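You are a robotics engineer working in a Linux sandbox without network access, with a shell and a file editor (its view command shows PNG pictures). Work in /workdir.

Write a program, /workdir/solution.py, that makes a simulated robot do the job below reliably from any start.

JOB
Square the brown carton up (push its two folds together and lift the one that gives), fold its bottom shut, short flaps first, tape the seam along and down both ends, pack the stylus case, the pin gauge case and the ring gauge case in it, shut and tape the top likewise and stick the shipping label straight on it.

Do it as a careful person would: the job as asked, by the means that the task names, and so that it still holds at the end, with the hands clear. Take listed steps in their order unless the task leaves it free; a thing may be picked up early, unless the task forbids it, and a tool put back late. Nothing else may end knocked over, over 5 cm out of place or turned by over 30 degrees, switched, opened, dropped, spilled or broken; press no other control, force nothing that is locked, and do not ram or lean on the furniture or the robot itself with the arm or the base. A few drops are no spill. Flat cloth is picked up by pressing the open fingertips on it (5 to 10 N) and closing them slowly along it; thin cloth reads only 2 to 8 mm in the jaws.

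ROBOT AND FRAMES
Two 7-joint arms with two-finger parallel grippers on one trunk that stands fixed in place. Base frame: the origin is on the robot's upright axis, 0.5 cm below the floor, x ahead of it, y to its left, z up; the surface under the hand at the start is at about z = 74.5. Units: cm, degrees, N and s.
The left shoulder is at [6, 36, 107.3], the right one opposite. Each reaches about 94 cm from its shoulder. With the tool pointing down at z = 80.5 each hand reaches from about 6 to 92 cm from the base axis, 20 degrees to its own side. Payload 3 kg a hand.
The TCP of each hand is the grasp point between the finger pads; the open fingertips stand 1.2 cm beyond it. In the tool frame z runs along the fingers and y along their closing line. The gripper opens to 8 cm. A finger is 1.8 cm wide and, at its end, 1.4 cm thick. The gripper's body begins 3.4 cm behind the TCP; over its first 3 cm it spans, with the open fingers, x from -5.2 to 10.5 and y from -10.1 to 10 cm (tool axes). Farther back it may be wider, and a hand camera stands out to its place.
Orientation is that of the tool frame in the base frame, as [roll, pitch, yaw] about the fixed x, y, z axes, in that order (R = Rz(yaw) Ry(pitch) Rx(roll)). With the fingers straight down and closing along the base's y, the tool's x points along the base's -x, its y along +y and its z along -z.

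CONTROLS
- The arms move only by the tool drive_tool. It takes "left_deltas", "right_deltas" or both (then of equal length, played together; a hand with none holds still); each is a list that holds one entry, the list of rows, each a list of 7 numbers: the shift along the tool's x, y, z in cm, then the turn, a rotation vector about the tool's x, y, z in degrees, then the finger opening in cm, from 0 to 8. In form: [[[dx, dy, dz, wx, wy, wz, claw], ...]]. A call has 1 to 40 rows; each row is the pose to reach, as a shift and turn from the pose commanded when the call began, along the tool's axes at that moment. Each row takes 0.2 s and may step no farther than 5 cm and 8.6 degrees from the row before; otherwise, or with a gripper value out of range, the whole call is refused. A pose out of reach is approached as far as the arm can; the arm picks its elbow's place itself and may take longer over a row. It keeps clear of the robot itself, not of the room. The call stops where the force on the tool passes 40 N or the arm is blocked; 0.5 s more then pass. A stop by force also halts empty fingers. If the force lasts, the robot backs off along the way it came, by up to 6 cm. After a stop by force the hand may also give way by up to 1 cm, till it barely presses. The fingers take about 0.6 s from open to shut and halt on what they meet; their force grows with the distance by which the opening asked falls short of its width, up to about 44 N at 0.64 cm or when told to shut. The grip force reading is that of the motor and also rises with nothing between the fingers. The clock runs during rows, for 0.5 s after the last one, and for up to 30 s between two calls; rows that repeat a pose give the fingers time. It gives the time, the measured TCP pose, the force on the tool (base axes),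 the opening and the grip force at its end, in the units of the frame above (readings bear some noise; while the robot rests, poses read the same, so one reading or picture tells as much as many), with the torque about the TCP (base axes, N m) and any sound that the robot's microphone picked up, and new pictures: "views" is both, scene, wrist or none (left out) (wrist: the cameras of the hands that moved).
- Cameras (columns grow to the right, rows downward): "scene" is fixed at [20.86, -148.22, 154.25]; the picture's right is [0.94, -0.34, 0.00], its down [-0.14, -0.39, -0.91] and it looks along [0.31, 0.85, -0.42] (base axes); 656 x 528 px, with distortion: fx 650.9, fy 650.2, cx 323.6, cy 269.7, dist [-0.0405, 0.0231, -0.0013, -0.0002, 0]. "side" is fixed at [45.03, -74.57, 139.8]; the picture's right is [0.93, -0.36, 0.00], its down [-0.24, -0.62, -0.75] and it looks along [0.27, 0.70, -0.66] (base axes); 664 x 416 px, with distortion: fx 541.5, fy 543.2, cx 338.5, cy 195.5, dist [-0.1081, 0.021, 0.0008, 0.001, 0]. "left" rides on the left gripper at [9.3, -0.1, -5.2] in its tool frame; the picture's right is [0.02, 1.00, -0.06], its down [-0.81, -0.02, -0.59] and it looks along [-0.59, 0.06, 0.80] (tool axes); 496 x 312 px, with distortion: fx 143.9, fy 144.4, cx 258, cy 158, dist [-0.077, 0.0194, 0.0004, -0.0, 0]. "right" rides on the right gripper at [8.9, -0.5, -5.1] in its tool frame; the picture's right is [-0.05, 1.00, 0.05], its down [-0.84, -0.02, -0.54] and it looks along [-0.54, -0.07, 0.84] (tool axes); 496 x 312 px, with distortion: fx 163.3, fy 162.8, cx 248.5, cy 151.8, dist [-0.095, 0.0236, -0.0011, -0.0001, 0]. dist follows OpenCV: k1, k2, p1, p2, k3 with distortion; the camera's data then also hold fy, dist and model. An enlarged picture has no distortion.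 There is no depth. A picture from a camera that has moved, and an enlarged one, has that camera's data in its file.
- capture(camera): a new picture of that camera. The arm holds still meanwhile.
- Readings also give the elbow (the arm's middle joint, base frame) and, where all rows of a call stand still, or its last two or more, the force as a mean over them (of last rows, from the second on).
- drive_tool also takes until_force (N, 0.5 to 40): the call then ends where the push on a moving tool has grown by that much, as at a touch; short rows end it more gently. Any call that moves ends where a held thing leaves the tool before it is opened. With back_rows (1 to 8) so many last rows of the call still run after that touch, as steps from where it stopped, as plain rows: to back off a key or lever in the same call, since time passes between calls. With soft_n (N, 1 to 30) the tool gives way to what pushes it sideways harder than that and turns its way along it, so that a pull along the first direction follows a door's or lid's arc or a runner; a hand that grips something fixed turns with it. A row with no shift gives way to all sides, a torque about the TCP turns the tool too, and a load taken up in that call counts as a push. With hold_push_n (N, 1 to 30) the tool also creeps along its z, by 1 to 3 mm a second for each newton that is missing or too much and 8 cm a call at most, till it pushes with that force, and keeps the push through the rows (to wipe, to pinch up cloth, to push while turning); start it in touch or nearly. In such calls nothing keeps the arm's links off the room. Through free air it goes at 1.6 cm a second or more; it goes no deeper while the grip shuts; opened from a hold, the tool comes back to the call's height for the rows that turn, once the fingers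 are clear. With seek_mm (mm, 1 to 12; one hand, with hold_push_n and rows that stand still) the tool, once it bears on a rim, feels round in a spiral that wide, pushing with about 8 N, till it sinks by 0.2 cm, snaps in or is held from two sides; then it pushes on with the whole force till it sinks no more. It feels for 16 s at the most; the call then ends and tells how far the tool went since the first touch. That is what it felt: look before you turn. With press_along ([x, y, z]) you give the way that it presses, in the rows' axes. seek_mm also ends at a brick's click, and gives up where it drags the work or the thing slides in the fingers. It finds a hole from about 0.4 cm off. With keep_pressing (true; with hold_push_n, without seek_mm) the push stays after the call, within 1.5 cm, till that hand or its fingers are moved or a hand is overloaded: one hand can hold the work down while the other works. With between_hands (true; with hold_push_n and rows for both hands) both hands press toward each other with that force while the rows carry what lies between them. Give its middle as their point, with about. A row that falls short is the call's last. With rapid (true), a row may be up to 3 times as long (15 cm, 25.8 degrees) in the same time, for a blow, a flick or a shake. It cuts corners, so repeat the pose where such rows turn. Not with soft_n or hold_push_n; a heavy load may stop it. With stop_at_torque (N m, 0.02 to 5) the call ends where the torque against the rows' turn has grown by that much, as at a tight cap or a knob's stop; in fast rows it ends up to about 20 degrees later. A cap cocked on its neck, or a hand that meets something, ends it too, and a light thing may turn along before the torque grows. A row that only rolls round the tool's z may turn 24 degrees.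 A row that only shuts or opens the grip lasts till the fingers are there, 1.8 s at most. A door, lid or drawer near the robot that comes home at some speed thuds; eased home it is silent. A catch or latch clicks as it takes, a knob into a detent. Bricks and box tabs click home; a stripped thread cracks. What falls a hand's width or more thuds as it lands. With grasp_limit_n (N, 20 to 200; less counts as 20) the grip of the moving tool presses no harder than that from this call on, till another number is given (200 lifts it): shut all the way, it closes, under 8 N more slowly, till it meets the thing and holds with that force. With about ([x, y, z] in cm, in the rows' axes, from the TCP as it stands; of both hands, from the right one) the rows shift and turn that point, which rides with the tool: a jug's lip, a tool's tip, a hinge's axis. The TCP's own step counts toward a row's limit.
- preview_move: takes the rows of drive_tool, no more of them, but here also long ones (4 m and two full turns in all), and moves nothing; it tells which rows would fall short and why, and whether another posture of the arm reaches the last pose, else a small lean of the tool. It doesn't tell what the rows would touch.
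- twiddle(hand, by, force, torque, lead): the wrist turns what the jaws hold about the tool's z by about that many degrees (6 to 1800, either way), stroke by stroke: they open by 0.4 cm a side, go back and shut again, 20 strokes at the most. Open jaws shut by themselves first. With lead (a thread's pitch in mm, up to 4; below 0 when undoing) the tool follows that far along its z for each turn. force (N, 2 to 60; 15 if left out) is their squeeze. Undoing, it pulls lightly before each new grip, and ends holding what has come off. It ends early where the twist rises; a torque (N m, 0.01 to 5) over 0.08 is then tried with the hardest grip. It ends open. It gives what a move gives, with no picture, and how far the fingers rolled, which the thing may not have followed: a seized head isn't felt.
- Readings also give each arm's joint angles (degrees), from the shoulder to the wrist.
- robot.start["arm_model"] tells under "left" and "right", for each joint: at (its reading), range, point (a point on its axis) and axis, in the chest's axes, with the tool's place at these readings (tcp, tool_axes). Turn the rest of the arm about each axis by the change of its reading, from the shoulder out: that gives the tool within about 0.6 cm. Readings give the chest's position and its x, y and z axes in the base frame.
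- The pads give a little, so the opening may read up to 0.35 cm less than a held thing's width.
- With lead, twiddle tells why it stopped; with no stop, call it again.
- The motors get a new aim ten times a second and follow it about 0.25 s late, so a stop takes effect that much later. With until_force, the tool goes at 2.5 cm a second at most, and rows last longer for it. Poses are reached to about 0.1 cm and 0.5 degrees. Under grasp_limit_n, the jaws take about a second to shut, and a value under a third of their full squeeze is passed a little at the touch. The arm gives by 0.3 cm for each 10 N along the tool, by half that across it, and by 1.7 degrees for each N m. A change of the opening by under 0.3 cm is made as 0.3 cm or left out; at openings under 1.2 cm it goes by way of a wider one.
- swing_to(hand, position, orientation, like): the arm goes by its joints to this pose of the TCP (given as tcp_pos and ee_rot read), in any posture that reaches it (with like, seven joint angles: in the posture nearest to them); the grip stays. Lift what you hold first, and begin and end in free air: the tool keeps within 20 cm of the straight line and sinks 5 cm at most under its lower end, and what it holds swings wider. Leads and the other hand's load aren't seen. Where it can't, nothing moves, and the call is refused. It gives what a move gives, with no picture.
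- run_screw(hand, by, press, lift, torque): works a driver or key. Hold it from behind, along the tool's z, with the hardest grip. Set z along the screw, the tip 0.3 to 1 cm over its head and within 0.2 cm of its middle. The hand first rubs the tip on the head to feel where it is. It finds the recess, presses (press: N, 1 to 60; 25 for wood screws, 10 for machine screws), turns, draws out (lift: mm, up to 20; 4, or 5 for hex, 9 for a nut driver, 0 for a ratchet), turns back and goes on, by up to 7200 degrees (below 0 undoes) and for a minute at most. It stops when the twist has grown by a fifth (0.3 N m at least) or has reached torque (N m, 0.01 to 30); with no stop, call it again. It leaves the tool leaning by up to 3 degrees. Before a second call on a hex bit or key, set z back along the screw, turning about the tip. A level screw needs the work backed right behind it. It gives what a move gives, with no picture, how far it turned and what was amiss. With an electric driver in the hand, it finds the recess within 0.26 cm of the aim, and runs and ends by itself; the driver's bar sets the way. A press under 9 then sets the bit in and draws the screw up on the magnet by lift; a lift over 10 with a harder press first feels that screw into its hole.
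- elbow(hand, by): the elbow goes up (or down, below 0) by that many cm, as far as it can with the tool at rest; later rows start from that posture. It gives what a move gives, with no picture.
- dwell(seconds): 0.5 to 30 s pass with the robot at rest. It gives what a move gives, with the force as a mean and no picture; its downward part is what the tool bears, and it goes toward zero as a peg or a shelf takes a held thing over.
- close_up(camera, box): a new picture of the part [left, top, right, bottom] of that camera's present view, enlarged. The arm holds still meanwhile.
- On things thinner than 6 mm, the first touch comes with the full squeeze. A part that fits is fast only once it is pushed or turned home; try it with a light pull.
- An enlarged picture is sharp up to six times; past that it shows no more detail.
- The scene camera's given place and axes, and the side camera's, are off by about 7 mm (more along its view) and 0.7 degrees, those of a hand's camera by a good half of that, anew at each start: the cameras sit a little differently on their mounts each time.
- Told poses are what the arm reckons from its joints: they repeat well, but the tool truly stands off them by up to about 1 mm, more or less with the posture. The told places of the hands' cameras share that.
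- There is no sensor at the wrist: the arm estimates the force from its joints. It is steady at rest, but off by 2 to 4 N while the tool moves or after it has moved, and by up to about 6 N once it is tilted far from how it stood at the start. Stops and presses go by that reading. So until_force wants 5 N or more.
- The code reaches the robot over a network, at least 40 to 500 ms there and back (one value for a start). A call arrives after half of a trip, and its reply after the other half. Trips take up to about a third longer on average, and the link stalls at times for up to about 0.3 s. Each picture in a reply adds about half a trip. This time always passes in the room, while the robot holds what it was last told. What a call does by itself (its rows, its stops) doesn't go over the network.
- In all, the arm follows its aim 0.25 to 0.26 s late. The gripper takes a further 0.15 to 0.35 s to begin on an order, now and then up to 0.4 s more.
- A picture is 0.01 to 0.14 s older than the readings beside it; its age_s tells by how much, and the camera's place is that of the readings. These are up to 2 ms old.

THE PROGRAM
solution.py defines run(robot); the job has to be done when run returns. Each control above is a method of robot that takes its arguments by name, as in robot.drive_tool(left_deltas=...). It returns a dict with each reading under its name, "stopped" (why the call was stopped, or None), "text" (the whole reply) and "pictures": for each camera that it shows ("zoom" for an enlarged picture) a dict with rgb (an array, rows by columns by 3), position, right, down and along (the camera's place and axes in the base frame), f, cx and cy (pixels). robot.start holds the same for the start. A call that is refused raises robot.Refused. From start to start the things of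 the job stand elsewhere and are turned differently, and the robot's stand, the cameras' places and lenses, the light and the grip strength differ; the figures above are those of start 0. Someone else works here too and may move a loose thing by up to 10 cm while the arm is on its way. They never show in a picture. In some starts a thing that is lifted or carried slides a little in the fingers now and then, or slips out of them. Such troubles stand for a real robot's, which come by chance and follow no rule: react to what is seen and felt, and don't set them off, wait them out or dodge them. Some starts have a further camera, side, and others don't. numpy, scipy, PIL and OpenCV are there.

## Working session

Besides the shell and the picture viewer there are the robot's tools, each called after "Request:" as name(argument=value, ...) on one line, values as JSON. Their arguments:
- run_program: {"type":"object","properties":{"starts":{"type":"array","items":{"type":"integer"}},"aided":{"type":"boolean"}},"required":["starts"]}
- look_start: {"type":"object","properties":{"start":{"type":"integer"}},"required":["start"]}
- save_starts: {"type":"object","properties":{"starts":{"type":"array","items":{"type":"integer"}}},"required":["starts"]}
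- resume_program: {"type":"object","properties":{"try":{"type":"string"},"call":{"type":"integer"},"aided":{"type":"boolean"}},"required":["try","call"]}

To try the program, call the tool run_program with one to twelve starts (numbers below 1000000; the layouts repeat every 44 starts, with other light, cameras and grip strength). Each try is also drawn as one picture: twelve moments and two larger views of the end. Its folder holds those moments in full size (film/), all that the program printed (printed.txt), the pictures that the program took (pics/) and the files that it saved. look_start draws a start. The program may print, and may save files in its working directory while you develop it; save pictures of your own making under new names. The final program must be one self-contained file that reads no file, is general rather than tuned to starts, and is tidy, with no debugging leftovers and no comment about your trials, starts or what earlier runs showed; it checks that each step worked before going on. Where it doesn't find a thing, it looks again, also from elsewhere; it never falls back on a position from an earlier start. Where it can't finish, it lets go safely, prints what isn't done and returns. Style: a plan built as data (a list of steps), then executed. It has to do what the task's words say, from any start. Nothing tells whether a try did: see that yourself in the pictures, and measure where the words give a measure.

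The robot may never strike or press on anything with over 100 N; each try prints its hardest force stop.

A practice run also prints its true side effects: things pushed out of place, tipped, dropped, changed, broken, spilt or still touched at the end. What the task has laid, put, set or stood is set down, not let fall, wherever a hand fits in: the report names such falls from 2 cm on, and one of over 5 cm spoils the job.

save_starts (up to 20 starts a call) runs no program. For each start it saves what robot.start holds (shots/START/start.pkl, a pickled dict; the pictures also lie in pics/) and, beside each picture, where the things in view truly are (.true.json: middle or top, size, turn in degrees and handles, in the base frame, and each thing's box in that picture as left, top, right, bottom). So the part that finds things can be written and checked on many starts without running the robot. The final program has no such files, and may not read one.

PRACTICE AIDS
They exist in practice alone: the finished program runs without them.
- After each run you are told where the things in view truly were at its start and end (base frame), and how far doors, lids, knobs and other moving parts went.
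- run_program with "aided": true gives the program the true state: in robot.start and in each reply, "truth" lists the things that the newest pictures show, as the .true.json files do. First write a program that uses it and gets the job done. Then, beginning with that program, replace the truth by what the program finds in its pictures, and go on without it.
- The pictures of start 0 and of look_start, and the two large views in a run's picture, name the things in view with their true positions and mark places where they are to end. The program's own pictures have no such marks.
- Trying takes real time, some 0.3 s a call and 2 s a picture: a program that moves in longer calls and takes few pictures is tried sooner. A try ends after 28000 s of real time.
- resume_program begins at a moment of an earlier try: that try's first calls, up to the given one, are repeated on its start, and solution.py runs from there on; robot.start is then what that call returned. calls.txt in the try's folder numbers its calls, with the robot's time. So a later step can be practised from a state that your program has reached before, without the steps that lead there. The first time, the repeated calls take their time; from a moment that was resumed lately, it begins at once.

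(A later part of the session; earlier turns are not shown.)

```bash
cd /workdir && cat src/60_job.py
```

```text
# ---------------------------------------------------------------- looking, travelling and carrying

def twist(hand, T):
    """By how many degrees a pose turns the wrist farther than is easy."""
    arm = bearing(T[:3, 3] - SHOULDER[hand])
    return max(abs(wrap(SIDE[hand] * (bearing(np.cross(T[:3, 1], Z)) - arm) + 30)) - 110, 0)


def underway(A, B, share):
    """A pose between two others that never turns the hand through facing backward."""
    a, b = (cv2.Rodrigues(T[:3, :3] @ down(0).T)[0] for T in (A, B))
    return pose(A[:3, 3] + share * (B[:3, 3] - A[:3, 3]), cv2.Rodrigues(a + share * (b - a))[0] @ down(0))


def likely(name, known, matches, scale=50):
    """Matches of a thing, marked down by how far they are from where it was."""
    return [(score - min(change(name, known, values) / scale, .25), values) for score, values in matches]


class Load(namedtuple('Load', 'name grasp values')):
    """A thing in a hand, with the hand's pose in the thing's frame and the values with which it lay."""

    def bodies(self):
        return [apply(inverse(self.grasp), body) for body in KINDS[self.name].bulk(np.r_[0, 0, 0, 0, self.values[4:]])]


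class Worker:
    """Knows the bench and the carton, and moves the hands and the things about between them."""

    def __init__(self, robot):
        self.rig = Rig(robot)
        self.bench = self.size = self.carton = None
        self.state, self.rim = 'flat', 0
        self.held, self.lost, self.gun_home = {}, [], None

    def shape(self, state):
        return flat_carton if state == 'flat' else open_carton(self.size, self.rim, state == 'lying')

    def bodies(self):
        return self.shape(self.state)(self.carton)

    def frame(self, yaw=None):
        """The carton's frame; of its two likes the one that points nearest to a yaw."""
        if yaw is not None:
            self.carton[2] = yaw + wrap(self.carton[2] - yaw, 180)
        return frame_of(self.carton)

    def way_to(self, hand, station):
        """A way for a hand and its load over the top of everything on the bench."""
        ceiling = max(np.concatenate(self.bodies())[:, 2].max(), self.carton[3] + 8) + 3 + 2.5 * (hand in self.held)
        start, (goal, opening) = self.rig.aim[hand], station
        points = np.concatenate([hand_points(8)] + (self.held[hand].bodies() if hand in self.held else []))

        def raised(T, longest):
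            return within(hand, shifted(T, max(ceiling - apply(T, points)[:, 2].min(), 0) * Z), longest)
        A, B = raised(start, 69), raised(goal, 69)
        return [A] + [(raised(underway(A, B, k / 4), 66), opening) for k in (1, 2, 3)] + [B, goal]

    def travel(self, goals):
        """Take hands to their stations. An arm that can't follow in a line, or gets wound up, goes by its joints."""
        rig, pace = self.rig, (14, 30) if self.held else (20, 42)
        ways = {hand: self.way_to(hand, goal) for hand, goal in goals.items() if max(apart(rig.aim[hand], goal[0])) > .5}

        def unwind(hand):
            rig.swing(hand, within(hand, shifted(ways[hand][-2], 4 * Z), 66))
        try:
            if ways:
                rig.move(ways, *pace)
            hands = [hand for hand in ways if rig.winding(hand)[0] > 125]
            for hand in hands:
                rig.move({hand: ways[hand][-2]}, *pace)
                with suppress(Failed):
                    unwind(hand)
        except OutOfReach:
            hands = sorted(ways, key=lambda hand: -goals[hand][0][2, 3])
            for hand in hands:
                self.travel({hand: goals[hand]}) if len(hands) > 1 else unwind(hand)
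        for hand in hands:
            if max(apart(rig.aim[hand], goals[hand][0])) > .5:
                rig.move({hand: [(ways[hand][-2], goals[hand][1]), ways[hand][-1]]}, *pace)

    def lookout(self, hand, aside=0):
        """Where a hand waits and watches the carton."""
        x, y, _, z = self.carton[:4]
        place = [max(x - 18, 38), y + SIDE[hand] * (28 + aside), z + 40]
        return pose(place, rot(Z, -35 * SIDE[hand]) @ rot(Y, -16) @ down(0)), 0

    def reach(self, hand, goal, opening, route=()):
        """Take one hand to a pose, while the other keeps out of its way and clear of a route of the carton."""
        other = OTHER[hand]
        across = [goal[1, 3]] + [frame[1, 3] + 6 * SIDE[other] for frame in route]
        aside = max(0, *(SIDE[other] * (y - self.carton[1]) + 4 for y in across))
        self.travel({hand: (goal, opening), other: self.lookout(other, aside)})

    def rest(self):
        self.travel({hand: self.lookout(hand) for hand in HANDS})
        for hand in HANDS:
            if self.rig.winding(hand).max() > 75:
                self.rig.swing(hand, self.rig.aim[hand])

    def watch(self, slack=(0, 0, 0), states=()):
        """Step back and see how the carton and the things stand now.

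        Slack is for the carton's corners and flaps, and states are others that it may have got into."""
        def match(state):
            _, start = search(self.shape(state), self.carton, 'card', views, 12 + 8 * attempt, range(-36, 37, 6), cell=1)
            return *fit(self.shape(state), start, (3, 3, 15, 0, *slack), 'card', views, (3, 2, 1.4, 1, .6, .4)), state
        for attempt in range(2):
            self.rest()
            if attempt:
                self.rig.move({hand: shifted(self.rig.aim[hand], [-3, 4 * SIDE[hand], 7]) for hand in HANDS})
            views = [self.rig.look(hand) for hand in HANDS]
            support, values, state = strongest(map(match, (self.state, *states)))
            self.report('carton', support, values, self.shape(state), views)
            if support > .5:
                self.carton, self.state = values, state
                return self.review(views)
        raise Failed('the carton does not stand as it should')

    def report(self, *_):
        pass

    def without(self, views, name):
        """The views with the carton and all things but one left out."""
        things = self.bench.things
        others = self.bodies() + self.bench.bulk(set(things) - {name, FEEDER}) + KINDS[FEEDER].shape(things[FEEDER])
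        return [view.without(others) for view in views]

    def review(self, views):
        """Follow the loose things that are no longer where they were."""
        for name in set(self.bench.things) - {FEEDER}:
            kind, values = KINDS[name], self.bench.things[name]
            clear = [view for view in self.without(views, name) if view.read(view.clear, skin(kind.shape(values))).mean() > .9]
            if clear:
                here, there = (find_near(kind, values, clear, radius) for radius in (1, 13))
                if there[0] > max(here[0] + .15, .45):
                    self.bench.things[name] = there[1]
                    self.report(name + ' moved', *there, kind.shape, clear)

    def sight(self, hand, name):
        """Look at a thing from a hand near it, and tell how far it is from lying as it did."""
        kind, known = KINDS[name], self.bench.things[name]
        view, = self.without([self.rig.look(hand)], name)
        matches = [find_near(kind, known, [view], 2), *find_fallen(kind, known, [view.without(self.bench.leaflet)], 16)]
        score, values = self.identify(name, likely(name, known, matches), [hand])
        if score < 1:
            self.seek(name)
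            return np.inf
        values[2] = known[2] + wrap(values[2] - known[2], symmetry_of(kind, values))
        self.bench.things[name] = values
        return change(name, known, values)

    def seek(self, name):
        """Search the whole bench for a thing."""
        kind, known, views = KINDS[name], self.bench.things[name], self.without(self.overview(), name)
        matches = find_anywhere(kind, views, self.bench.z, True) + find_fallen(kind, known, views, 22)
        self.bench.things[name] = self.identify(name, likely(name, known, matches, 300))[1]

    def overview(self):
        """Pictures of the whole bench from both hands, the near part first."""
        views = []
        for pitch in (-8, 18):
            stations = {hand: (pose([38, 24 * SIDE[hand] - 4, 119], rot(Z, yaw) @ rot(Y, -pitch) @ down(0)), 0)
                        for hand, yaw in ((LEFT, -20), (RIGHT, 0))}
            self.rig.move(stations) if views or self.carton is None else self.travel(stations)
            views += [self.rig.look(hand) for hand in HANDS]
        return views

    def identify(self, name, matches, hands=HANDS):
        """Pick a thing out of its matches: the best ones are refined in enlarged pictures, which add to their scores."""
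        def examine(score, values):
            self.report(name, score, values, kind.shape, [])
            views = [self.rig.look(hand, np.concatenate(kind.shape(values))) for hand in hands]
            support, values = fit(kind.shape, values, [1, 1, 10, 0, .05], kind.colours[int(values[5])], views, (1, .6, .4, .3))
            self.report(name, support, values, kind.shape, views)
            return score + support, values
        kind, matches = KINDS[name], sorted(matches, key=lambda match: -match[0])
        rivals = [(score, values) for k, (score, values) in enumerate(matches)
                  if score > matches[0][0] - .25 and all(change(name, better, values) > 2 for _, better in matches[:k])]
        best = strongest(examine(*rival) for rival in rivals[:5])
        self.report(name + ' found', *best, None, [])
        return best

    # ------------------------------------------------------------ loose things

    def hindrance(self, hand, tools, opening, name):
        """What speaks against each of some poses of a hand at a thing."""
        tools = np.array(tools)
        bodies = self.bench.leaflet + self.bodies() + self.bench.bulk(set(self.bench.things) - {name})
        wrists = tools[:, None, :3, 3] - 20.7 * tools[:, None, :3, 2]
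        forearms = wrists + np.linspace(.1, .4, 8)[:, None] * (SHOULDER[hand] + 11 * Z - wrists) - 9 * Z
        points = np.concatenate([spread(tools, hand_points(opening)), forearms], 1)
        return (30 * self.bench.crowding(bodies, points, (0, 1, 2)) ** 3 + 30 * (points[..., 2].min(1) < self.bench.z + .2)
                + strain(hand, tools[:, None], 27, 67) ** 3 / 2 + np.array([twist(hand, T) for T in tools]) / 4)

    def grasps(self, name, by=(0, 0)):
        """Ways to take a thing, shifted or not, as (cost, hand, grasp in its frame, opening), the best first."""
        values = self.bench.things[name] + [*by, 0, 0, 0, 0]
        if name == GUN:
            tool = frame_of(values)[None] @ gun_grasp()
            cost = self.hindrance(RIGHT, tool, 6, name)[0] + 6 * strain(RIGHT, tool, 0, 66) + 99 * values[5]
            return [(cost, RIGHT, gun_grasp(), 6)]
        length, width, height = measures(name, values)
        forms = list(product(range(0, 360, symmetry_of(KINDS[name], values)), range(-45, 21, 5), (0, -12, 12), (-.22, 0, .22)))
        grasps = [level(0, 0, height - .45 + abs(roll) / 30, yaw) @ pose(share * length * X, rot(X, roll) @ rot(Y, -pitch) @ down(0))
                  for yaw, pitch, roll, share in forms]
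        awkward = np.array([abs(pitch) / 20 + abs(roll) / 4 + 3 * (share + .22) for _, pitch, roll, share in forms])
        found = []
        for hand, opening in product(HANDS, (min(width + 3, 8), width + 1.4)):
            costs = self.hindrance(hand, frame_of(values) @ grasps, opening, name) + awkward + (opening < width + 2)
            found += [(cost + (hand == RIGHT), hand, grasp, opening) for cost, grasp in zip(costs, grasps)]
        return sorted(found, key=lambda way: way[0])

    def take(self, name):
        """Pick a thing up. Gives the hand."""
        rig = self.rig
        for hand, load in self.held.items():
            if load.name == name:
                return hand
        for _ in range(8):
            cost, hand, grasp, opening = self.grasps(name)[0]
            if cost > 11:
                self.free_up(name)
                continue
            goal = frame_of(self.bench.things[name]) @ grasp
            self.reach(hand, within(hand, shifted(goal @ pose(-4 * Z), (11 if name == GUN else 5) * Z), 69), 8)
            if self.sight(hand, name) > 1.5:
                continue
            values = self.bench.things[name]
            goal = frame_of(values) @ grasp
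            rig.move({hand: [(goal @ pose(-4 * Z), opening)] * 3}, 8)
            if not rig.move({hand: goal}, 6, until_force=12):
                widths = np.array([measures(name, np.r_[values[:5], over])[1] for over in (0, 1)])
                if abs(rig.clasp(hand, measures(name, values)[1]) / widths - 1).min() < .22:
                    self.held[hand] = Load(name, grasp, self.bench.things.pop(name))
                    if name == GUN and self.gun_home is None:
                        self.gun_home = values
                    rig.move({hand: shifted(goal @ pose(-2 * Z), 4 * Z)}, 8)
                    return hand
                rig.grip(hand, opening)
            rig.move({hand: goal @ pose(-5 * Z)})
        raise Failed(f'the {name} could not be picked up')

    def set_down(self, hand, values):
        """Put what a hand holds on the bench."""
        rig, (name, grasp, _) = self.rig, self.held[hand]
        if grasp[0, 2] > .9:
            values = self.lay_over(hand, values)
        else:
            goal = frame_of(values) @ grasp
            self.reach(hand, shifted(goal, 3 * Z), 0)
            rig.move({hand: shifted(goal, -.15 * Z)}, 2.5, until_force=8)
        rig.grip(hand, min(rig.opening(hand) + 3, 8))
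        del self.held[hand]
        self.bench.things[name] = values.copy()
        rig.move({hand: rig.aim[hand] @ pose(-6 * Z)})

    def far_holds(self, name):
        """Ways to drag a thing as (cost, hand, pose in the thing's frame): the gun by its handle's end, a case by its lid."""
        values = self.bench.things[name]
        frame = frame_of(values)
        if name == GUN:
            forms = np.array(list(product((0, 180), range(-35, 36, 5), range(-24, 25, 6) if self.gun_home is None else [0])))
            holds = [pose(BUTT + abs(roll) / 30 * Z, rot(X, roll) @ rot(Y, -pitch) @ down(back + 180 * values[5]))
                     for back, pitch, roll in forms]
            costs = self.hindrance(RIGHT, frame @ holds, 6, name) + abs(forms) @ [.05, .03, .15]
            yield costs.min(), RIGHT, holds[costs.argmin()]
            return
        length, width, height = measures(name, values)
        for hand, share in product(HANDS, (0, -.4, .4)):
            point = apply(frame, [share * (length - width), 0, height])
            yaw = bearing(point - SHOULDER[hand])
            forms = list(product((0, -30, 30), range(0, 41, 5)))
            tools = [touching(rot(Z, yaw + turn) @ rot(Y, -pitch) @ down(0), point, -Z) for turn, pitch in forms]
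            costs = self.hindrance(hand, tools, 0, name) + np.abs(forms).sum(1) / 30 + 3 * abs(share)
            yield costs.min(), hand, inverse(frame) @ tools[costs.argmin()]

    def free_up(self, name):
        """Bring a thing that no hand can pick up to where one can."""
        values, fallen = self.bench.things[name], name == GUN and self.gun_home is not None
        _, hand, hold = min(self.far_holds(name), key=lambda way: way[0])
        above = shifted(frame_of(values) @ hold @ pose(-5 * Z), (14 if name == GUN else 6) * Z)
        if fallen:
            above = eyeing(apply(frame_of(values), 5 * X), bearing(values[[0, 1, 3]] - SHOULDER[hand]), 15, 32)
        self.reach(hand, within(hand, above, 69), 8)
        if self.sight(hand, name) > 1.5:
            return
        if not fallen:
            self.draw_near(name, hand, hold)
        elif values[5] in (ROLL_UP, ROLL_DOWN):
            self.tip_gun()
        else:
            self.right_gun(hold)

    def tip_gun(self):
        """Push the gun that stands on edge over onto its plate."""
        values = self.bench.things[GUN]
        frame, over = frame_of(values), Y if values[5] == ROLL_UP else -Y
        way = [pose(apply(frame, [11.5, 0, 9.7] + by * over), down(wrap(values[2], 180))) for by in (-7, 7)]
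        self.reach(RIGHT, way[0], 0)
        self.rig.move({RIGHT: [way[1], shifted(way[1], 6 * Z)]}, 5)
        values[:2], values[5] = apply(frame, 7 * over)[:2], UPRIGHT

    def right_gun(self, hold):
        """Lift the fallen gun by its handle's end, so that it swings down in a light grip, and lay it back right side up."""
        rig, values = self.rig, self.bench.things[GUN]
        goal, yaw = frame_of(values) @ hold, bearing(np.cross(hold[:3, 1], Z))
        self.reach(RIGHT, goal @ pose(-4 * Z), 6)
        if rig.move({RIGHT: goal}, 6, until_force=12) or rig.clasp(RIGHT, measures(GUN, values)[1], grasp_limit_n=20) < 1:
            raise Failed('the tape gun is not between the fingers')
        hanging = pose(BUTT, rot(Y, -90) @ down(yaw + 180 * values[5]))
        self.held[RIGHT] = Load(GUN, hanging, self.bench.things.pop(GUN))
        rig.move({RIGHT: within(RIGHT, pose(goal[:3, 3] + 31 * Z, down(values[2] + yaw)), 64)}, 8)
        self.set_down(RIGHT, self.gun_home)

    def lay_over(self, hand, values):
        """Stand the hanging gun on its head and lower its handle, in a grip hard enough to keep it from rolling.

        Gives the values with which it comes to lie."""
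        rig, turn = self.rig, rot(Y, 90) @ self.held[hand].grasp[:3, :3]
        head = frame_of(values) @ pose(24.5 * X)
        self.reach(hand, within(hand, head @ pose(32 * Z, turn), 68), 0)
        head[:2, 3] = rig.aim[hand][:2, 3]
        rig.shift(hand, -5 * Z, 1, until_force=5, grasp_limit_n=200)
        length = rig.tool(hand)[2, 3] - self.bench.z
        rig.move({hand: [head @ pose(rot(Y, slope) @ [-length, 0, BUTT[2]], turn) for slope in range(85, -1, -5)]}, 7)
        return np.r_[apply(head, -24.5 * X)[:2], values[2:]]

    def draw_near(self, name, hand, hold):
        """Drag a thing toward the robot."""
        rig, values = self.rig, self.bench.things[name]
        goal = frame_of(values) @ hold
        pulls = [-(14 if name == GUN else 9) * heading(bearing(goal[:3, 3] - SHOULDER[hand]) + turn)
                 for turn in (0, -20, 20, -40, 40, -60, 60, -80, 80)]
        points = np.r_[lowest(skin(KINDS[name].bulk(values))), sweep([(goal, 0)])]
        others = self.bench.leaflet + self.bodies() + self.bench.bulk(set(self.bench.things) - {name})
        pull = min(pulls, key=lambda by: min(self.grasps(name, by[:2])[0][0], 15) / 10
                   + self.bench.crowding(others, np.linspace(points, points + by, 6)[1:], (0, 0, 1, 3)).sum())
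        if name == GUN:
            rig.move({hand: [(goal @ pose(-4 * Z), 6), goal]}, 6)
            rig.clasp(hand, measures(name, values)[1])
        else:
            rig.move({hand: [(shifted(goal, 2 * Z), 0)] * 3}, 7)
            rig.shift(hand, -3 * Z, .7, until_force=6)
            rig.shift(hand, -.2 * Z)
        rig.shift(hand, pull, 5)
        rig.grip(hand, 6 * (name == GUN))
        rig.shift(hand, 4 * Z)
        values[:2] += pull[:2]

    def set_aside(self, name, swept):
        """Put a case down where the work doesn't sweep."""
        hand = self.take(name)
        start = self.held[hand].values
        places, room = self.bench.free_places(swept, self.bodies() + self.bench.bulk(self.bench.cases()))
        costs = np.linalg.norm(places - [52, 26 * SIDE[hand], self.bench.z], axis=1) / 8 - room
        options = [(costs[k], np.r_[places[k, :2], start[2] + turn, start[3:]])
                   for k in np.argsort(costs)[:60] for turn in range(-90, 91, 30)] + [(20, start)]
        tools = [frame_of(values) @ self.held[hand].grasp for _, values in options]
        costs = (self.hindrance(hand, tools, 8, name) + [cost for cost, _ in options]
                 + [abs(bearing(np.cross(T[:3, 1], Z))) / 60 for T in tools])
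        self.set_down(hand, options[costs.argmin()][1])

    # ------------------------------------------------------------ the carton's place

    def settle(self, needs, slack=(0, 0, 0)):
        """Bring the carton to a spot with room for the next stage, setting aside cases that are in the way."""
        flat = self.state == 'flat'
        for _ in range(8):
            start = self.carton[:3].copy()
            goal, swept = self.bench.spot(needs, start, 360 if flat else 180)
            there = np.allclose(goal, start)
            self.report('spot', self.bench.cost, goal, None, [])
            if not there:
                footing = lowest(apply(inverse(self.frame()), skin(self.bodies()))) * [1, 1, 0]
                route, crossed = self.bench.route(start, goal, footing)
                swept = np.r_[swept, crossed]
            cases = self.bench.in_the_way(swept)
            if cases:
                self.set_aside(min(cases, key=lambda name: self.grasps(name)[0][0]), swept)
            elif there:
                return
            else:
                (self.drag if flat or self.carton[6] > 75 else self.lead)(route)
                self.carton[:3] = goal
            self.watch(slack)
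        raise Failed('no room could be made for the carton')

    def best_hold(self, holds, route):
        """The hand and the hold on the carton that follow a route most easily."""
        def cost(choice):
            hand, hold = choice
            tools = np.array([self.frame()] + route) @ hold
            return (self.hindrance(hand, tools, 8, None).max() + strain(hand, tools, 27, 55) / 10
                    + max(abs(bearing(np.cross(T[:3, 1], Z))) for T in tools) / 90)
        return min(product(HANDS, holds), key=cost)

    def drag(self, route):
        """Slide the flat or the shut carton along, with the open fingertips pressed on its middle.

        It only follows a turn while it slides, so it is turned in small circles."""
        rig, top = self.rig, (self.rim or .8 + .035 * self.size.width) + FINGERTIP
        hand, hold = self.best_hold([pose(top * Z, down(yaw)) for yaw in range(0, 360, 20)], route)
        self.reach(hand, shifted(self.frame() @ hold, 1.5 * Z), 8, route)
        rig.move({hand: shifted(self.frame() @ hold, -.45 * Z)}, 2)
        frames = [blend(A, B, share) for A, B in zip([self.frame()] + route, route)
                  for share in np.linspace(0, 1, int(apart(A, B)[1] / 2.5) + 2)[1:]]
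        frames = [shifted(frame, heading(22 * apart(self.frame(), frame)[1]) - X) for frame in frames] + route[-1:]
        rig.move({hand: [shifted(frame @ hold, -.45 * Z) for frame in frames]}, 7, 25)
        rig.shift(hand, 4 * Z)

    def lead(self, route):
        """Slide the standing carton along by one of its long flaps."""
        rig, size = self.rig, self.size
        aside = (size.width / 2 + .2) * sin(self.carton[4]) - (size.flap - 1.2) * sin(self.carton[6])
        holds = [pose([0, side * aside, self.rim + size.flap - 1.2], down(yaw)) for side in (1, -1) for yaw in (0, 180)]
        hand, hold = self.best_hold(holds, route)
        self.reach(hand, shifted(self.frame() @ hold, 4 * Z), 4, route)
        rig.move({hand: self.frame() @ hold}, 6)
        if not .15 < rig.grip(hand, 0) < .9:
            raise Failed('the flap is not between the fingers')
        rig.move({hand: [shifted(frame @ hold, .5 * Z) for frame in [self.frame()] + route] + [route[-1] @ hold]}, 7, 25)
        rig.grip(hand, 4)
        rig.shift(hand, 5 * Z)
```

```bash
cd /workdir && cat src/70_steps.py src/90_plan.py
```

```text
# ---------------------------------------------------------------- the steps

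CREASING = 5  # seconds for which a crease is held, so that it sets
WORK = block(range(30, 79), range(-40, 17), (0,))  # where both arms can work on the carton


class Packer(Worker):
    """The steps of the plan. Each starts from what it sees and raises Failed unless it has worked."""

    def measure_carton(self):
        """Find the flat carton, feel the bench's height through it and true up both cameras on it."""
        rig = self.rig
        views = self.overview()
        for view in views[:2]:
            view.balance(block(range(40, 85), range(-70, 20), (74.5,)))
        self.carton = read_slots(views, find_flat_carton(views[:2]))
        middle = self.carton[[0, 1, 3]]
        self.reach(RIGHT, pose(middle + 5 * Z, down(wrap(self.carton[2], 180))), 8)
        if not rig.shift(RIGHT, -6 * Z, 1.5, until_force=7):
            raise Failed('the carton was not felt')
        rig.shift(RIGHT, -.3 * Z)
        self.carton[3] = rig.tool(RIGHT)[2, 3] - FINGERTIP - .8 - .035 * self.carton[6]
        rig.shift(RIGHT, 4 * Z)
        close = []
        for hand, (turn, distance) in product((RIGHT, LEFT), ((-1, 27), (0, 21), (1, 39))):
            yaw = bearing(middle - SHOULDER[hand]) + 36 * turn
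            self.reach(hand, within(hand, eyeing(middle + 8 * turn * heading(yaw + 90), yaw, 30, distance), 64), 8)
            close.append(rig.look(hand, middle + .8 * (np.concatenate(self.bodies()) - middle)))
        for pictures in (views + close, close):
            support, self.carton = calibrate(pictures, self.carton)
            self.carton = read_slots(close, self.carton)
        self.report('carton', support, self.carton, flat_carton, close)
        if support < .8 or np.linalg.norm(self.carton[:2] - middle[:2]) > 4:
            raise Failed('the pictures of the carton disagree')
        length, breadth, width = self.carton[4:]
        self.size = Size(length - width, width, breadth - width - .15)

    def survey_bench(self):
        """Find the tools, the cases, the leaflet and the bench's edge."""
        views, z, things = self.overview(), self.carton[3], {}
        views = [view.without(self.bodies()) for view in views]
        edge = find_edge(views[:2], self.carton)
        for name, kind in KINDS.items():
            score, things[name] = self.identify(name, find_anywhere(kind, views, z))
            if score < .7:
                raise Failed(f'the {name} is not to be seen')
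            views = [view.without((kind.shape if name == FEEDER else kind.bulk)(things[name])) for view in views]
        self.bench = Bench(z, edge, find_leaflet(views[2:], z), find_clutter(views, z), things)

    def clear_bench(self):
        """Park the cases beside the work, the easiest first, while no standing carton is in the arms' way."""
        for _ in CASES:
            costs = {name: self.grasps(name)[0][0] for name in CASES}
            cases = [name for name in CASES if costs[name] > 4 or name in self.bench.in_the_way(WORK + self.bench.z * Z)]
            if cases:
                self.set_aside(min(cases, key=costs.get), WORK + self.bench.z * Z)

    def square_up(self):
        """Push the two folds together, lift the one that gives and bend the carton past square."""
        rig, size = self.rig, self.size
        self.watch()
        if self.state != 'flat':
            return
        self.settle(needs_to_open(size))
        frame = self.frame()
        e = frame[:3, 0]

        def both(stations, speed, **options):
            return rig.move(placed(frame, dict(zip(HANDS, map(list, zip(*stations))))), speed, **options)

        def squeezing(by, lift):
            return stop_fold(size, by + .2), lift_fold(size, 2, (.2 - by) * X + lift * Z)
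        self.travel(placed(frame, {hand: moved(station, 3 * Z) for hand, station in zip(HANDS, squeezing(-1.2, 0))}))
        both([squeezing(-1.2, .05)], 5)
        lift = .1 + rig.aim[RIGHT][2, 3] - rig.tool(RIGHT)[2, 3]
        by, push = 0, 0
        while push < 5:
            by += .15
            if by > 1.3:
                raise Failed('the folds are not felt')
            both([squeezing(by, lift)], 2)
            push = (rig.force(RIGHT) - rig.force(LEFT)) @ e / 2
        both([squeezing(by + .05, 2)], 2)
        both([squeezing(by + .7, 2)], .7)
        arc = [(stop_fold(size, np.interp(corner, (12, 40, 64), (by + .9, by + .2, .1)), corner),
                lift_fold(size, corner, -np.interp(corner, (12, 30, 76), (by + .3, .3, .1)) * (X * cos(corner) + Z * sin(corner))))
               for corner in range(12, 77, 4)]
        if both(arc[:9], 5, until_force=14):
            raise Failed('the fold does not give')
        both(arc[9:], 3)
        press = .6
        for _ in range(2):
            rig.move({RIGHT: placed(frame, lift_fold(size, 77, -press * Z))}, 2)
            press += np.clip((16 - rig.force(RIGHT)[2]) * .035, -.4, .4)
        if rig.force(RIGHT)[2] < 7:
            raise Failed('the carton has not risen')
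        both([(stop_fold(size, (77 - corner) / 8, 76), lift_fold(size, corner, -press * Z)) for corner in range(78, 91, 4)], 3)
        rig.move({LEFT: placed(frame, [moved(stop_fold(size, -5, 76), 2 * Z), moved(stop_fold(size, -13), 16 * Z)])})
        corners = [*range(90, 131, 5), 131, 131, *range(130, 54, -5)]
        depths = [press - .25 * ramp(c, 110, 120) for c in corners[:11]] + [np.interp(c, (75, 95), (.1, press - .25)) for c in corners[11:]]
        bending = [placed(frame, lift_fold(size, corner, -depth * Z)) for corner, depth in zip(corners, depths)]
        rig.move({RIGHT: bending[:11]}, 7)
        rig.move({RIGHT: bending[11:]}, 7)
        rig.shift(RIGHT, 2 * e + 3 * Z)
        self.state, self.rim = 'lying', size.flap + size.height
        self.carton = np.r_[apply(frame, (cos(57) - 1) * size.width / 2 * X)[:2], self.carton[2:4], 57, 0, 0]
        self.watch((20, 0, 0))

    def stand_up(self):
        """Stand the carton on its top flaps, by one of its bottom flaps."""
        rig, size, frame, corner = self.rig, self.size, self.frame(), self.carton[4]
        if self.state == 'standing':
            return self.watch()
        pinch = frame @ raise_tube(size, corner, 90, 0)
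        self.travel({RIGHT: (pinch @ pose(-4 * Z), 3.5)})
        rig.move({RIGHT: pinch}, 6)
        if not .15 < rig.grip(RIGHT, 0) < .9:
            raise Failed('the flap is not between the fingers')
        rig.move({RIGHT: [frame @ raise_tube(size, np.interp(tilt, (0, 90), (66, corner)), tilt, 3.5)
                          for tilt in range(90, -1, -10)]}, 8, 25)
        rig.move({RIGHT: frame @ raise_tube(size, 66, 0, -.3)}, 1.5, until_force=5)
        rig.grip(RIGHT, 3.5)
        rig.shift(RIGHT, 5 * Z)
        self.state, self.carton[4] = 'standing', 66
        self.watch((20, 0, 0))

    def fold_shorts(self):
        """Crease both short flaps at once, which also pulls the carton square."""
        rig, size, rim = self.rig, self.size, self.rim
        self.settle(needs_for_shorts(size, rim), (10, 0, 0))
        frame = self.frame(90)

        def both(*steps):
            return placed(frame, {hand: [push_short(size, rim, hand, *step) for step in steps] for hand in HANDS})
        self.travel({hand: way[0] for hand, way in both((0, 4.5)).items()})
        rig.move(both((0, 1.2), (0, 0)), 2.5)
        idle = rig.force(LEFT) + rig.force(RIGHT)
        rig.move(both(*((bend, 0) for bend in range(8, 117, 9))), 2.5)
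        rig.wait(CREASING)
        resistance = (rig.force(LEFT) + rig.force(RIGHT) - idle)[2]
        rig.move(both(*((bend, 0) for bend in (100, 85, 70, 55))), 2.5)
        rig.move({hand: shifted(rig.aim[hand], SIDE[hand] * 4 * frame[:3, 0] + 3 * Z) for hand in HANDS}, 8)
        self.carton[4:6] = 88, 62 if rim > size.height + 1 else 55
        self.watch((5, 0, 0))
        if resistance < 6 or self.carton[4] < 82:
            raise Failed('the short flaps are not folded')

    def fold_longs(self):
        """Crease both long flaps. Each would jam on the short ones if the other hand didn't keep those down at first."""
        rig, size, rim = self.rig, self.size, self.rim
        self.settle(needs_to_seal(size, rim, gun_grasp()), (5, 0, 0))
        frame, upright = self.frame(15), min(self.carton[6], 0)

        def riding(hand, bends, off=None):
            return placed(frame, [ride_long(size, rim, hand, bend, off) for bend in bends])
        holding = placed(frame, hold_shorts(size, rim, self.carton[5]))
        self.travel({LEFT: moved(holding[0], 2 * Z), RIGHT: riding(RIGHT, [upright], 1.5)[0]})
        rig.move({RIGHT: riding(RIGHT, [upright], -.55)}, 3)
        rig.move({LEFT: holding}, 2.5)
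        for hand, leaving in ((RIGHT, moved(holding[-1], 11 * Z)), (LEFT, riding(RIGHT, [35], 2))):
            if hand == LEFT:
                self.travel({LEFT: riding(LEFT, [upright], 1.5)[0]})
            rig.move({hand: riding(hand, np.linspace(upright, 38, 5))}, 3)
            if np.linalg.norm(rig.force(hand)) > 19:
                raise Failed('a short flap blocks the long one')
            rig.move({OTHER[hand]: leaving}, 10)
            self.travel({OTHER[hand]: self.lookout(OTHER[hand])})
            rig.move({hand: riding(hand, range(40, 91, 10))}, 3, 20)
            rig.wait(CREASING)
            rig.move({hand: riding(hand, (80, 70, 60, 50), 0)}, 6)
        rig.move({LEFT: riding(LEFT, [35], 2)}, 10)
        self.carton[4:] = 88, 85, 33
        self.watch((3, 0, 20))
        if self.carton[6] < 18:
            raise Failed('the long flaps have not stayed down')

    def raise_gun(self):
        """Hold the tape gun upright beside the carton and see how it sits in the fingers."""
        rig = self.rig
        self.take(GUN)
        rig.shift(RIGHT, 8 * (Z - X), 10)
        self.travel({RIGHT: placed(self.frame(15), show_gun(self.size, gun_grasp()))})
        tool = rig.tool(RIGHT)

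        def shape(values):
            return [apply(tool @ inverse(gun_grasp(*values)), part) for part in GUN_PARTS]
        points = np.concatenate(shape(()))
        self.travel({LEFT: (within(LEFT, eyeing(points.mean(0), self.carton[2] - 45, 60, 31), 66), 8)})
        rig.look(LEFT)
        views = [rig.look(LEFT, points)]
        support, values = strongest(fit(shape, (along, 2.6, droop), (2, .6, 8), 'black', views, (2, 1.4, 1, .6, .4))
                                    for along, droop in product((5, 3), (2, 8, 13, 18)))
        self.report('grasp', support, values, shape, views)
        if support < .4:
            raise Failed('the tape gun is not seen in the fingers')
        self.held[RIGHT] = self.held[RIGHT]._replace(grasp=gun_grasp(*values))
        return gun_grasp(*values)

    def tape_seam(self):
        """Hold the long flaps shut and run the tape up the far end, along the seam and down the near end."""
        rig, size, rim = self.rig, self.size, self.rim
        grasp = self.raise_gun()
        frame = self.frame(15)
        seam = frame[:3, 0]
        course, shutting = tape_course(size, rim), placed(frame, hold_longs(size, rim, min(self.carton[6], 60)))

        def roll(part, pressed=0, speed=2.5, spin=25):
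            rig.move({RIGHT: [moved(placed(frame, roll_tape(grasp, *station)), pressed) for station in course[part]]}, speed, spin)

        def roll_end(part, inward):
            """Roll over an end wall, harder each time until the tape is heard to run."""
            pressed = rig.press(RIGHT, inward, 5.5, .4, 'rip')
            for more in (.5, 1, 1.4):
                rig.sounds()
                roll(part, pressed + more * inward)
                heard = rig.sounds()
                if 'rip' in heard:
                    return pressed + more * inward, heard
            raise Failed('the tape does not stick')
        self.travel({LEFT: moved(shutting[0], 2 * Z)})
        rig.move({LEFT: shutting}, 2.5)
        rig.call('elbow', hand=LEFT, by=12)
        rig.press(LEFT, -Z, 5)
        roll('start', speed=8)
        roll_end('up', -seam)
        roll('onto')
        pressed = rig.press(RIGHT, -Z, 9)
        if 'snap' in rig.sounds():
            raise Failed('the tape has parted at the far end')
        rig.move({LEFT: placed(frame, [moved(hold_longs(size, rim)[-1], by) for by in ([-1, .5, .7], [-4, 16, 2])]
                               + [moved(steady(size, rim), by) for by in ([0, 8, 6], Z, 0)])}, 10)
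        rig.press(LEFT, -Z, 18, .25)
        roll('along', pressed, 4)
        roll('round')
        unrolling = rig.sounds()
        pressed, heard = roll_end('down', seam)
        roll('cut', pressed, spin=12)
        roll('off', speed=6)
        self.carton[4:] = 90, 90, 88
        self.travel({RIGHT: placed(frame, show_gun(size, grasp))})
        rig.move({LEFT: placed(frame, moved(steady(size, rim), [0, 2, 5]))}, 6)
        if unrolling.count('rip') < 3 or 'snap' in unrolling or 'snap' not in heard + rig.sounds():
            raise Failed('the tape has not run from end to end')

    def return_gun(self):
        """Lay the tape gun where it lay."""
        self.set_down(self.take(GUN), self.gun_home)
        self.watch((0, 0, 15))

    def turn_over(self):
        """Take the carton between both hands and roll it onto its taped bottom."""
        rig, size, frame = self.rig, self.size, self.frame(15)
        if self.rim < size.height + 1:
            return self.watch()
        diagonal = bearing(np.add(size, .8))
        turn = 90 - diagonal - self.carton[2]

        def both(*steps):
            return placed(frame, {hand: [roll_over(size, hand, *step) for step in steps] for hand in HANDS})
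        self.travel({hand: way[0] for hand, way in both((0, 0, 0, 3.5)).items()})
        idle = rig.squeeze()
        for off in (-.3, -.45, -.6, -.75, -.9):
            rig.move(both((0, 0, 0, off)), 2)
            if rig.squeeze() - idle > 5.5:
                break
        else:
            raise Failed('the carton is not between the hands')
        rig.move(both(*((share * turn, 0, 10, off) for share in np.linspace(0, 1, 8)),
                      *((turn, roll, 10, off) for roll in range(10, 181, 10)), (turn, 180, 2, off)), 6, 25)
        rig.move(both((turn, 180, 0, off)), 2.5)
        rig.move({hand: [(rig.aim[hand], 6)] * 3 + [way[0][0]] for hand, way in both((turn, 180, 0, 3.5)).items()}, 4)
        self.rim, self.carton[2], self.carton[4:] = size.height + .2, 90 + diagonal, (90, 0, 0)
        self.watch()

    def bend_top(self, station, long, there, back):
        """Take both hands through their stations on two facing top flaps, hold them and let them go."""
        def both(steps):
            return placed(self.frame(135), {hand: [station(self.size, hand, long, *step) for step in steps] for hand in HANDS})
        self.travel({hand: way[0] for hand, way in both(there).items()})
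        self.rig.move(both(there), 6)
        self.rig.wait(CREASING)
        self.rig.move(both(back), 6)

    def spread_top(self):
        """Bend the top flaps wide open, so that a hand gets deep enough to set the cases down."""
        self.settle(needs_to_pack(self.size))
        for long in (0, 1):
            self.bend_top(spread_flap, long, [(0, 1.5), *((flare, 0) for flare in range(0, 141, 10))], [(125, 0), (110, 0), (90, .5), (70, 1)])
        self.carton[5:] = -75
        self.watch((0, 15, 15))
        if self.carton[5:].max() > -55:
            raise Failed('the top flaps have not stayed open')

    def pack(self, name):
        """Lower a case into the carton until it or the hand touches."""
        rig = self.rig
        if name not in self.bench.things:
            return self.watch((0, 10, 10))
        hand = self.take(name)
        goals = self.frame(135) @ list(berths(self.size, *self.held[hand]))
        goal = min(goals, key=lambda T: twist(hand, T) + strain(hand, shifted(T, 12 * Z)[None], 27, 55))
        self.reach(hand, shifted(goal, 9 * Z), 0)
        rig.move({hand: shifted(goal, -.4 * Z)}, 2.5, until_force=7)
        self.report('berth', rig.tool(hand)[2, 3] - goal[2, 3], (rig.tool(hand) @ inverse(self.held[hand].grasp))[2] - [0, 0, 0, self.bench.z + FLOOR], None, [])
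        if rig.tool(hand)[2, 3] > goal[2, 3] + 3.5:
            raise Failed(f'the {name} does not go in')
        rig.grip(hand, rig.opening(hand) + .9)
        del self.held[hand]
        rig.shift(hand, 7 * Z, 6)
        self.watch((0, 10, 10))
        [self.lies_inside(case) for case in (CASES if name == RING else [RING] * (name == PINS))]  # dev

    def lies_inside(self, name):
        """Tell whether a case is seen to lie in the open carton."""
        floor = self.carton[[0, 1, 3]] + FLOOR * Z
        self.reach(RIGHT, within(RIGHT, eyeing(floor, bearing(floor - SHOULDER[RIGHT]), 6, 32), 66), 8)
        matches = find_fallen(KINDS[name], upright_at(*floor[:2], 0, floor[2]), [self.rig.look(RIGHT)], 8)
        return self.identify(name, matches, [RIGHT])[0] > 1.1

    def gather_top(self):
        """Bend the top flaps upright again, the long ones first, since upright short ones would block them."""
        for long in (1, 0):
            self.bend_top(gather_flap, long, [(78, 2), *((flare, 0) for flare in np.linspace(78, -17, 12))], [(5, 1.5)])
            self.carton[5 + long] = -1
        self.watch((0, 15, 15))
        if abs(self.carton[5:]).max() > 20:
            raise Failed('the top flaps do not stand upright')

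    def find_label(self, values, radius):
        """See the label lie near a place."""
        middle = values[[0, 1, 3]]
        self.reach(LEFT, within(LEFT, eyeing(middle, bearing(middle - SHOULDER[LEFT]), 34, 25), 66), 8)
        score, values = find_near(LABEL, values, [self.rig.look(LEFT)], radius)
        views = [self.rig.look(LEFT, np.concatenate(LABEL.shape(values)))]
        support, values = fit(LABEL.shape, upright_at(*values[:4]), [1, 1, 10], 'white', views, (.8, .5, .3))
        self.report('shipping label', score, values, LABEL.shape, views)
        self.report('shipping label', support, values, LABEL.shape, [])
        if min(score, support) < .5:
            raise Failed('the label is not to be seen')
        values[2] = wrap(values[2], 180)
        return values

    def fetch_label(self):
        """Pinch the end of the label that stands out from the feeder and draw it off."""
        rig, feeder = self.rig, self.bench.things[FEEDER]
        label, carton = self.find_label(upright_at(*feeder[:3], feeder[3] + FEEDER_TOP), 12), self.carton.copy()
        self.settle(needs_to_label(self.size, frame_of(label)))
        if (self.carton != carton).any():
            label = self.find_label(label, 12)
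        way = list(frame_of(label) @ peel_label((-4, 1), (-3.5, -1.3), (-.4, -1.3), (0, 0), (-.6, 1.5), (-2.5, 6), (-2.5, 11)))
        self.reach(LEFT, way[0], 2.5)
        rig.move({LEFT: way[1:4]}, 3)
        rig.grip(LEFT, 0)
        rig.move({LEFT: way[4:]}, 3)
        views = [rig.look(LEFT)]
        self.report('left on feeder', *find_near(LABEL, label, views, 2), LABEL.shape, views)
        if find_near(LABEL, label, views, 2)[0] > .55:
            raise Failed('the label has stayed on the feeder')

    def stick_label(self):
        """Lay the label on the carton. It clings to the fingers, so the right hand holds it down while they let go."""
        rig, frame = self.rig, self.frame(0) @ label_place(self.size)
        laying = placed(frame, lay_label())
        self.reach(LEFT, *laying[0])
        rig.move({LEFT: laying}, 3)
        pinning = placed(frame, [moved(pin_label(), by) for by in ([2, -12, 3], 1.5 * Z, 0)])
        self.travel({RIGHT: pinning[0]})
        rig.move({RIGHT: pinning}, 6)
        rig.press(RIGHT, -Z, 10)
        rig.grip(LEFT, 1.5)
        rig.move({LEFT: [rig.aim[LEFT] @ pose(-Z), shifted(rig.aim[LEFT], Z - 6 * frame[:3, 0])]}, 1.5)
        rig.move({RIGHT: pinning[1::-1]}, 8)

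    def smooth_label(self):
        """Press the label on from end to end, and see that it lies straight."""
        frame = self.frame(0) @ label_place(self.size)
        dabs = [frame @ pose([along, 0, FINGERTIP + up], down(0)) for along in (4, 0, -4) for up in (1, *[-.4] * 6, 1)]
        self.reach(LEFT, dabs[0], 2.5)
        self.rig.move({LEFT: dabs}, 3)
        meant = upright_at(*frame[:2, 3], self.carton[2], frame[2, 3])
        if (abs(self.find_label(meant, 5) - meant)[:3] > [2.5, 2.5, 6]).any():
            raise Failed('the label does not lie straight')

    def recover(self):
        """After a mishap: note where a load has slipped out, back away, put down what is still held and look."""
        rig = self.rig
        rig.wait(1)
        for hand in [hand for hand in self.held if rig.opening(hand) < 1]:
            name, grasp, values = self.held.pop(hand)
            frame = rig.tool(hand) @ inverse(grasp)
            self.bench.things[name] = np.r_[frame[:2, 3], bearing(np.cross(frame[:3, 1], Z)), values[3:]]
            self.lost.append(name)
        with suppress(Failed):
            rig.move({hand: (rig.aim[hand], 0 if hand in self.held else max(rig.claw[hand], 3)) for hand in HANDS}, grasp_limit_n=200)
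        with suppress(OutOfReach):
            rig.move({hand: shifted(rig.aim[hand] @ pose(-3 * Z * (hand not in self.held)), 2 * Z) for hand in HANDS}, 5)
        for hand, (name, _, values) in list(self.held.items()):
            self.set_down(hand, self.gun_home if name == GUN else values)
        if self.bench:
            self.watch(10 * (self.carton[4:] != 0) * [1, 0, 1] * (self.state != 'flat'), ['standing'] * (self.state == 'lying'))
        while self.lost:
            name = self.lost.pop()
            if name in CASES and self.carton[5] < -30 and self.lies_inside(name):
                del self.bench.things[name]
            else:
                self.seek(name)


# ---------------------------------------------------------------- the plan

Step = namedtuple('Step', 'what action arguments needed', defaults=[(), True])
PLAN = [
    Step('measure the flat carton', Packer.measure_carton),
    Step('survey the bench', Packer.survey_bench),
    Step('clear room for the work', Packer.clear_bench, needed=False),
    Step('square the carton up', Packer.square_up),
    Step('stand it bottom up', Packer.stand_up),
    Step('fold the short bottom flaps', Packer.fold_shorts),
    Step('fold the long bottom flaps', Packer.fold_longs),
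    Step('tape the bottom', Packer.tape_seam),
    Step('put the tape gun back', Packer.return_gun),
    Step('turn the carton over', Packer.turn_over),
    Step('spread the top flaps', Packer.spread_top),
    Step('pack the stylus case', Packer.pack, (STYLI,)),
    Step('pack the pin gauge case', Packer.pack, (PINS,)),
    Step('pack the ring gauge case', Packer.pack, (RING,)),
    Step('raise the top flaps', Packer.gather_top),
    Step('fold the short top flaps', Packer.fold_shorts),
    Step('fold the long top flaps', Packer.fold_longs),
    Step('tape the top', Packer.tape_seam),
    Step('put the tape gun back', Packer.return_gun, needed=False),
    Step('peel the label off the feeder', Packer.fetch_label),
    Step('stick the label on', Packer.stick_label),
    Step('press the label down', Packer.smooth_label),
    Step('take the hands clear', Packer.rest),
]
ATTEMPTS = 6
MISHAPS = Failed, ValueError, LookupError, ArithmeticError, cv2.error


def attempt(what, action, *arguments):
    """Do something, and tell whether it worked."""
    try:
        action(*arguments)
    except MISHAPS as failure:
        print(f'Could not {what}: {failure}.')
        return False
    return True


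def carry_out(packer, step):
    """Try a step until it works, stepping back after each failure, and tell whether it did."""
    for _ in range(ATTEMPTS):
        if attempt(step.what, step.action, packer, *step.arguments):
            return True
        if not any(attempt('step back', packer.recover) for _ in range(3)):
            break
    return False


def run(robot):
    packer = Packer(robot)
    for done, step in enumerate(PLAN):
        if not carry_out(packer, step) and step.needed:
            print('Not done: ' + '; '.join(left.what for left in PLAN[done:]) + '.')
            return
```

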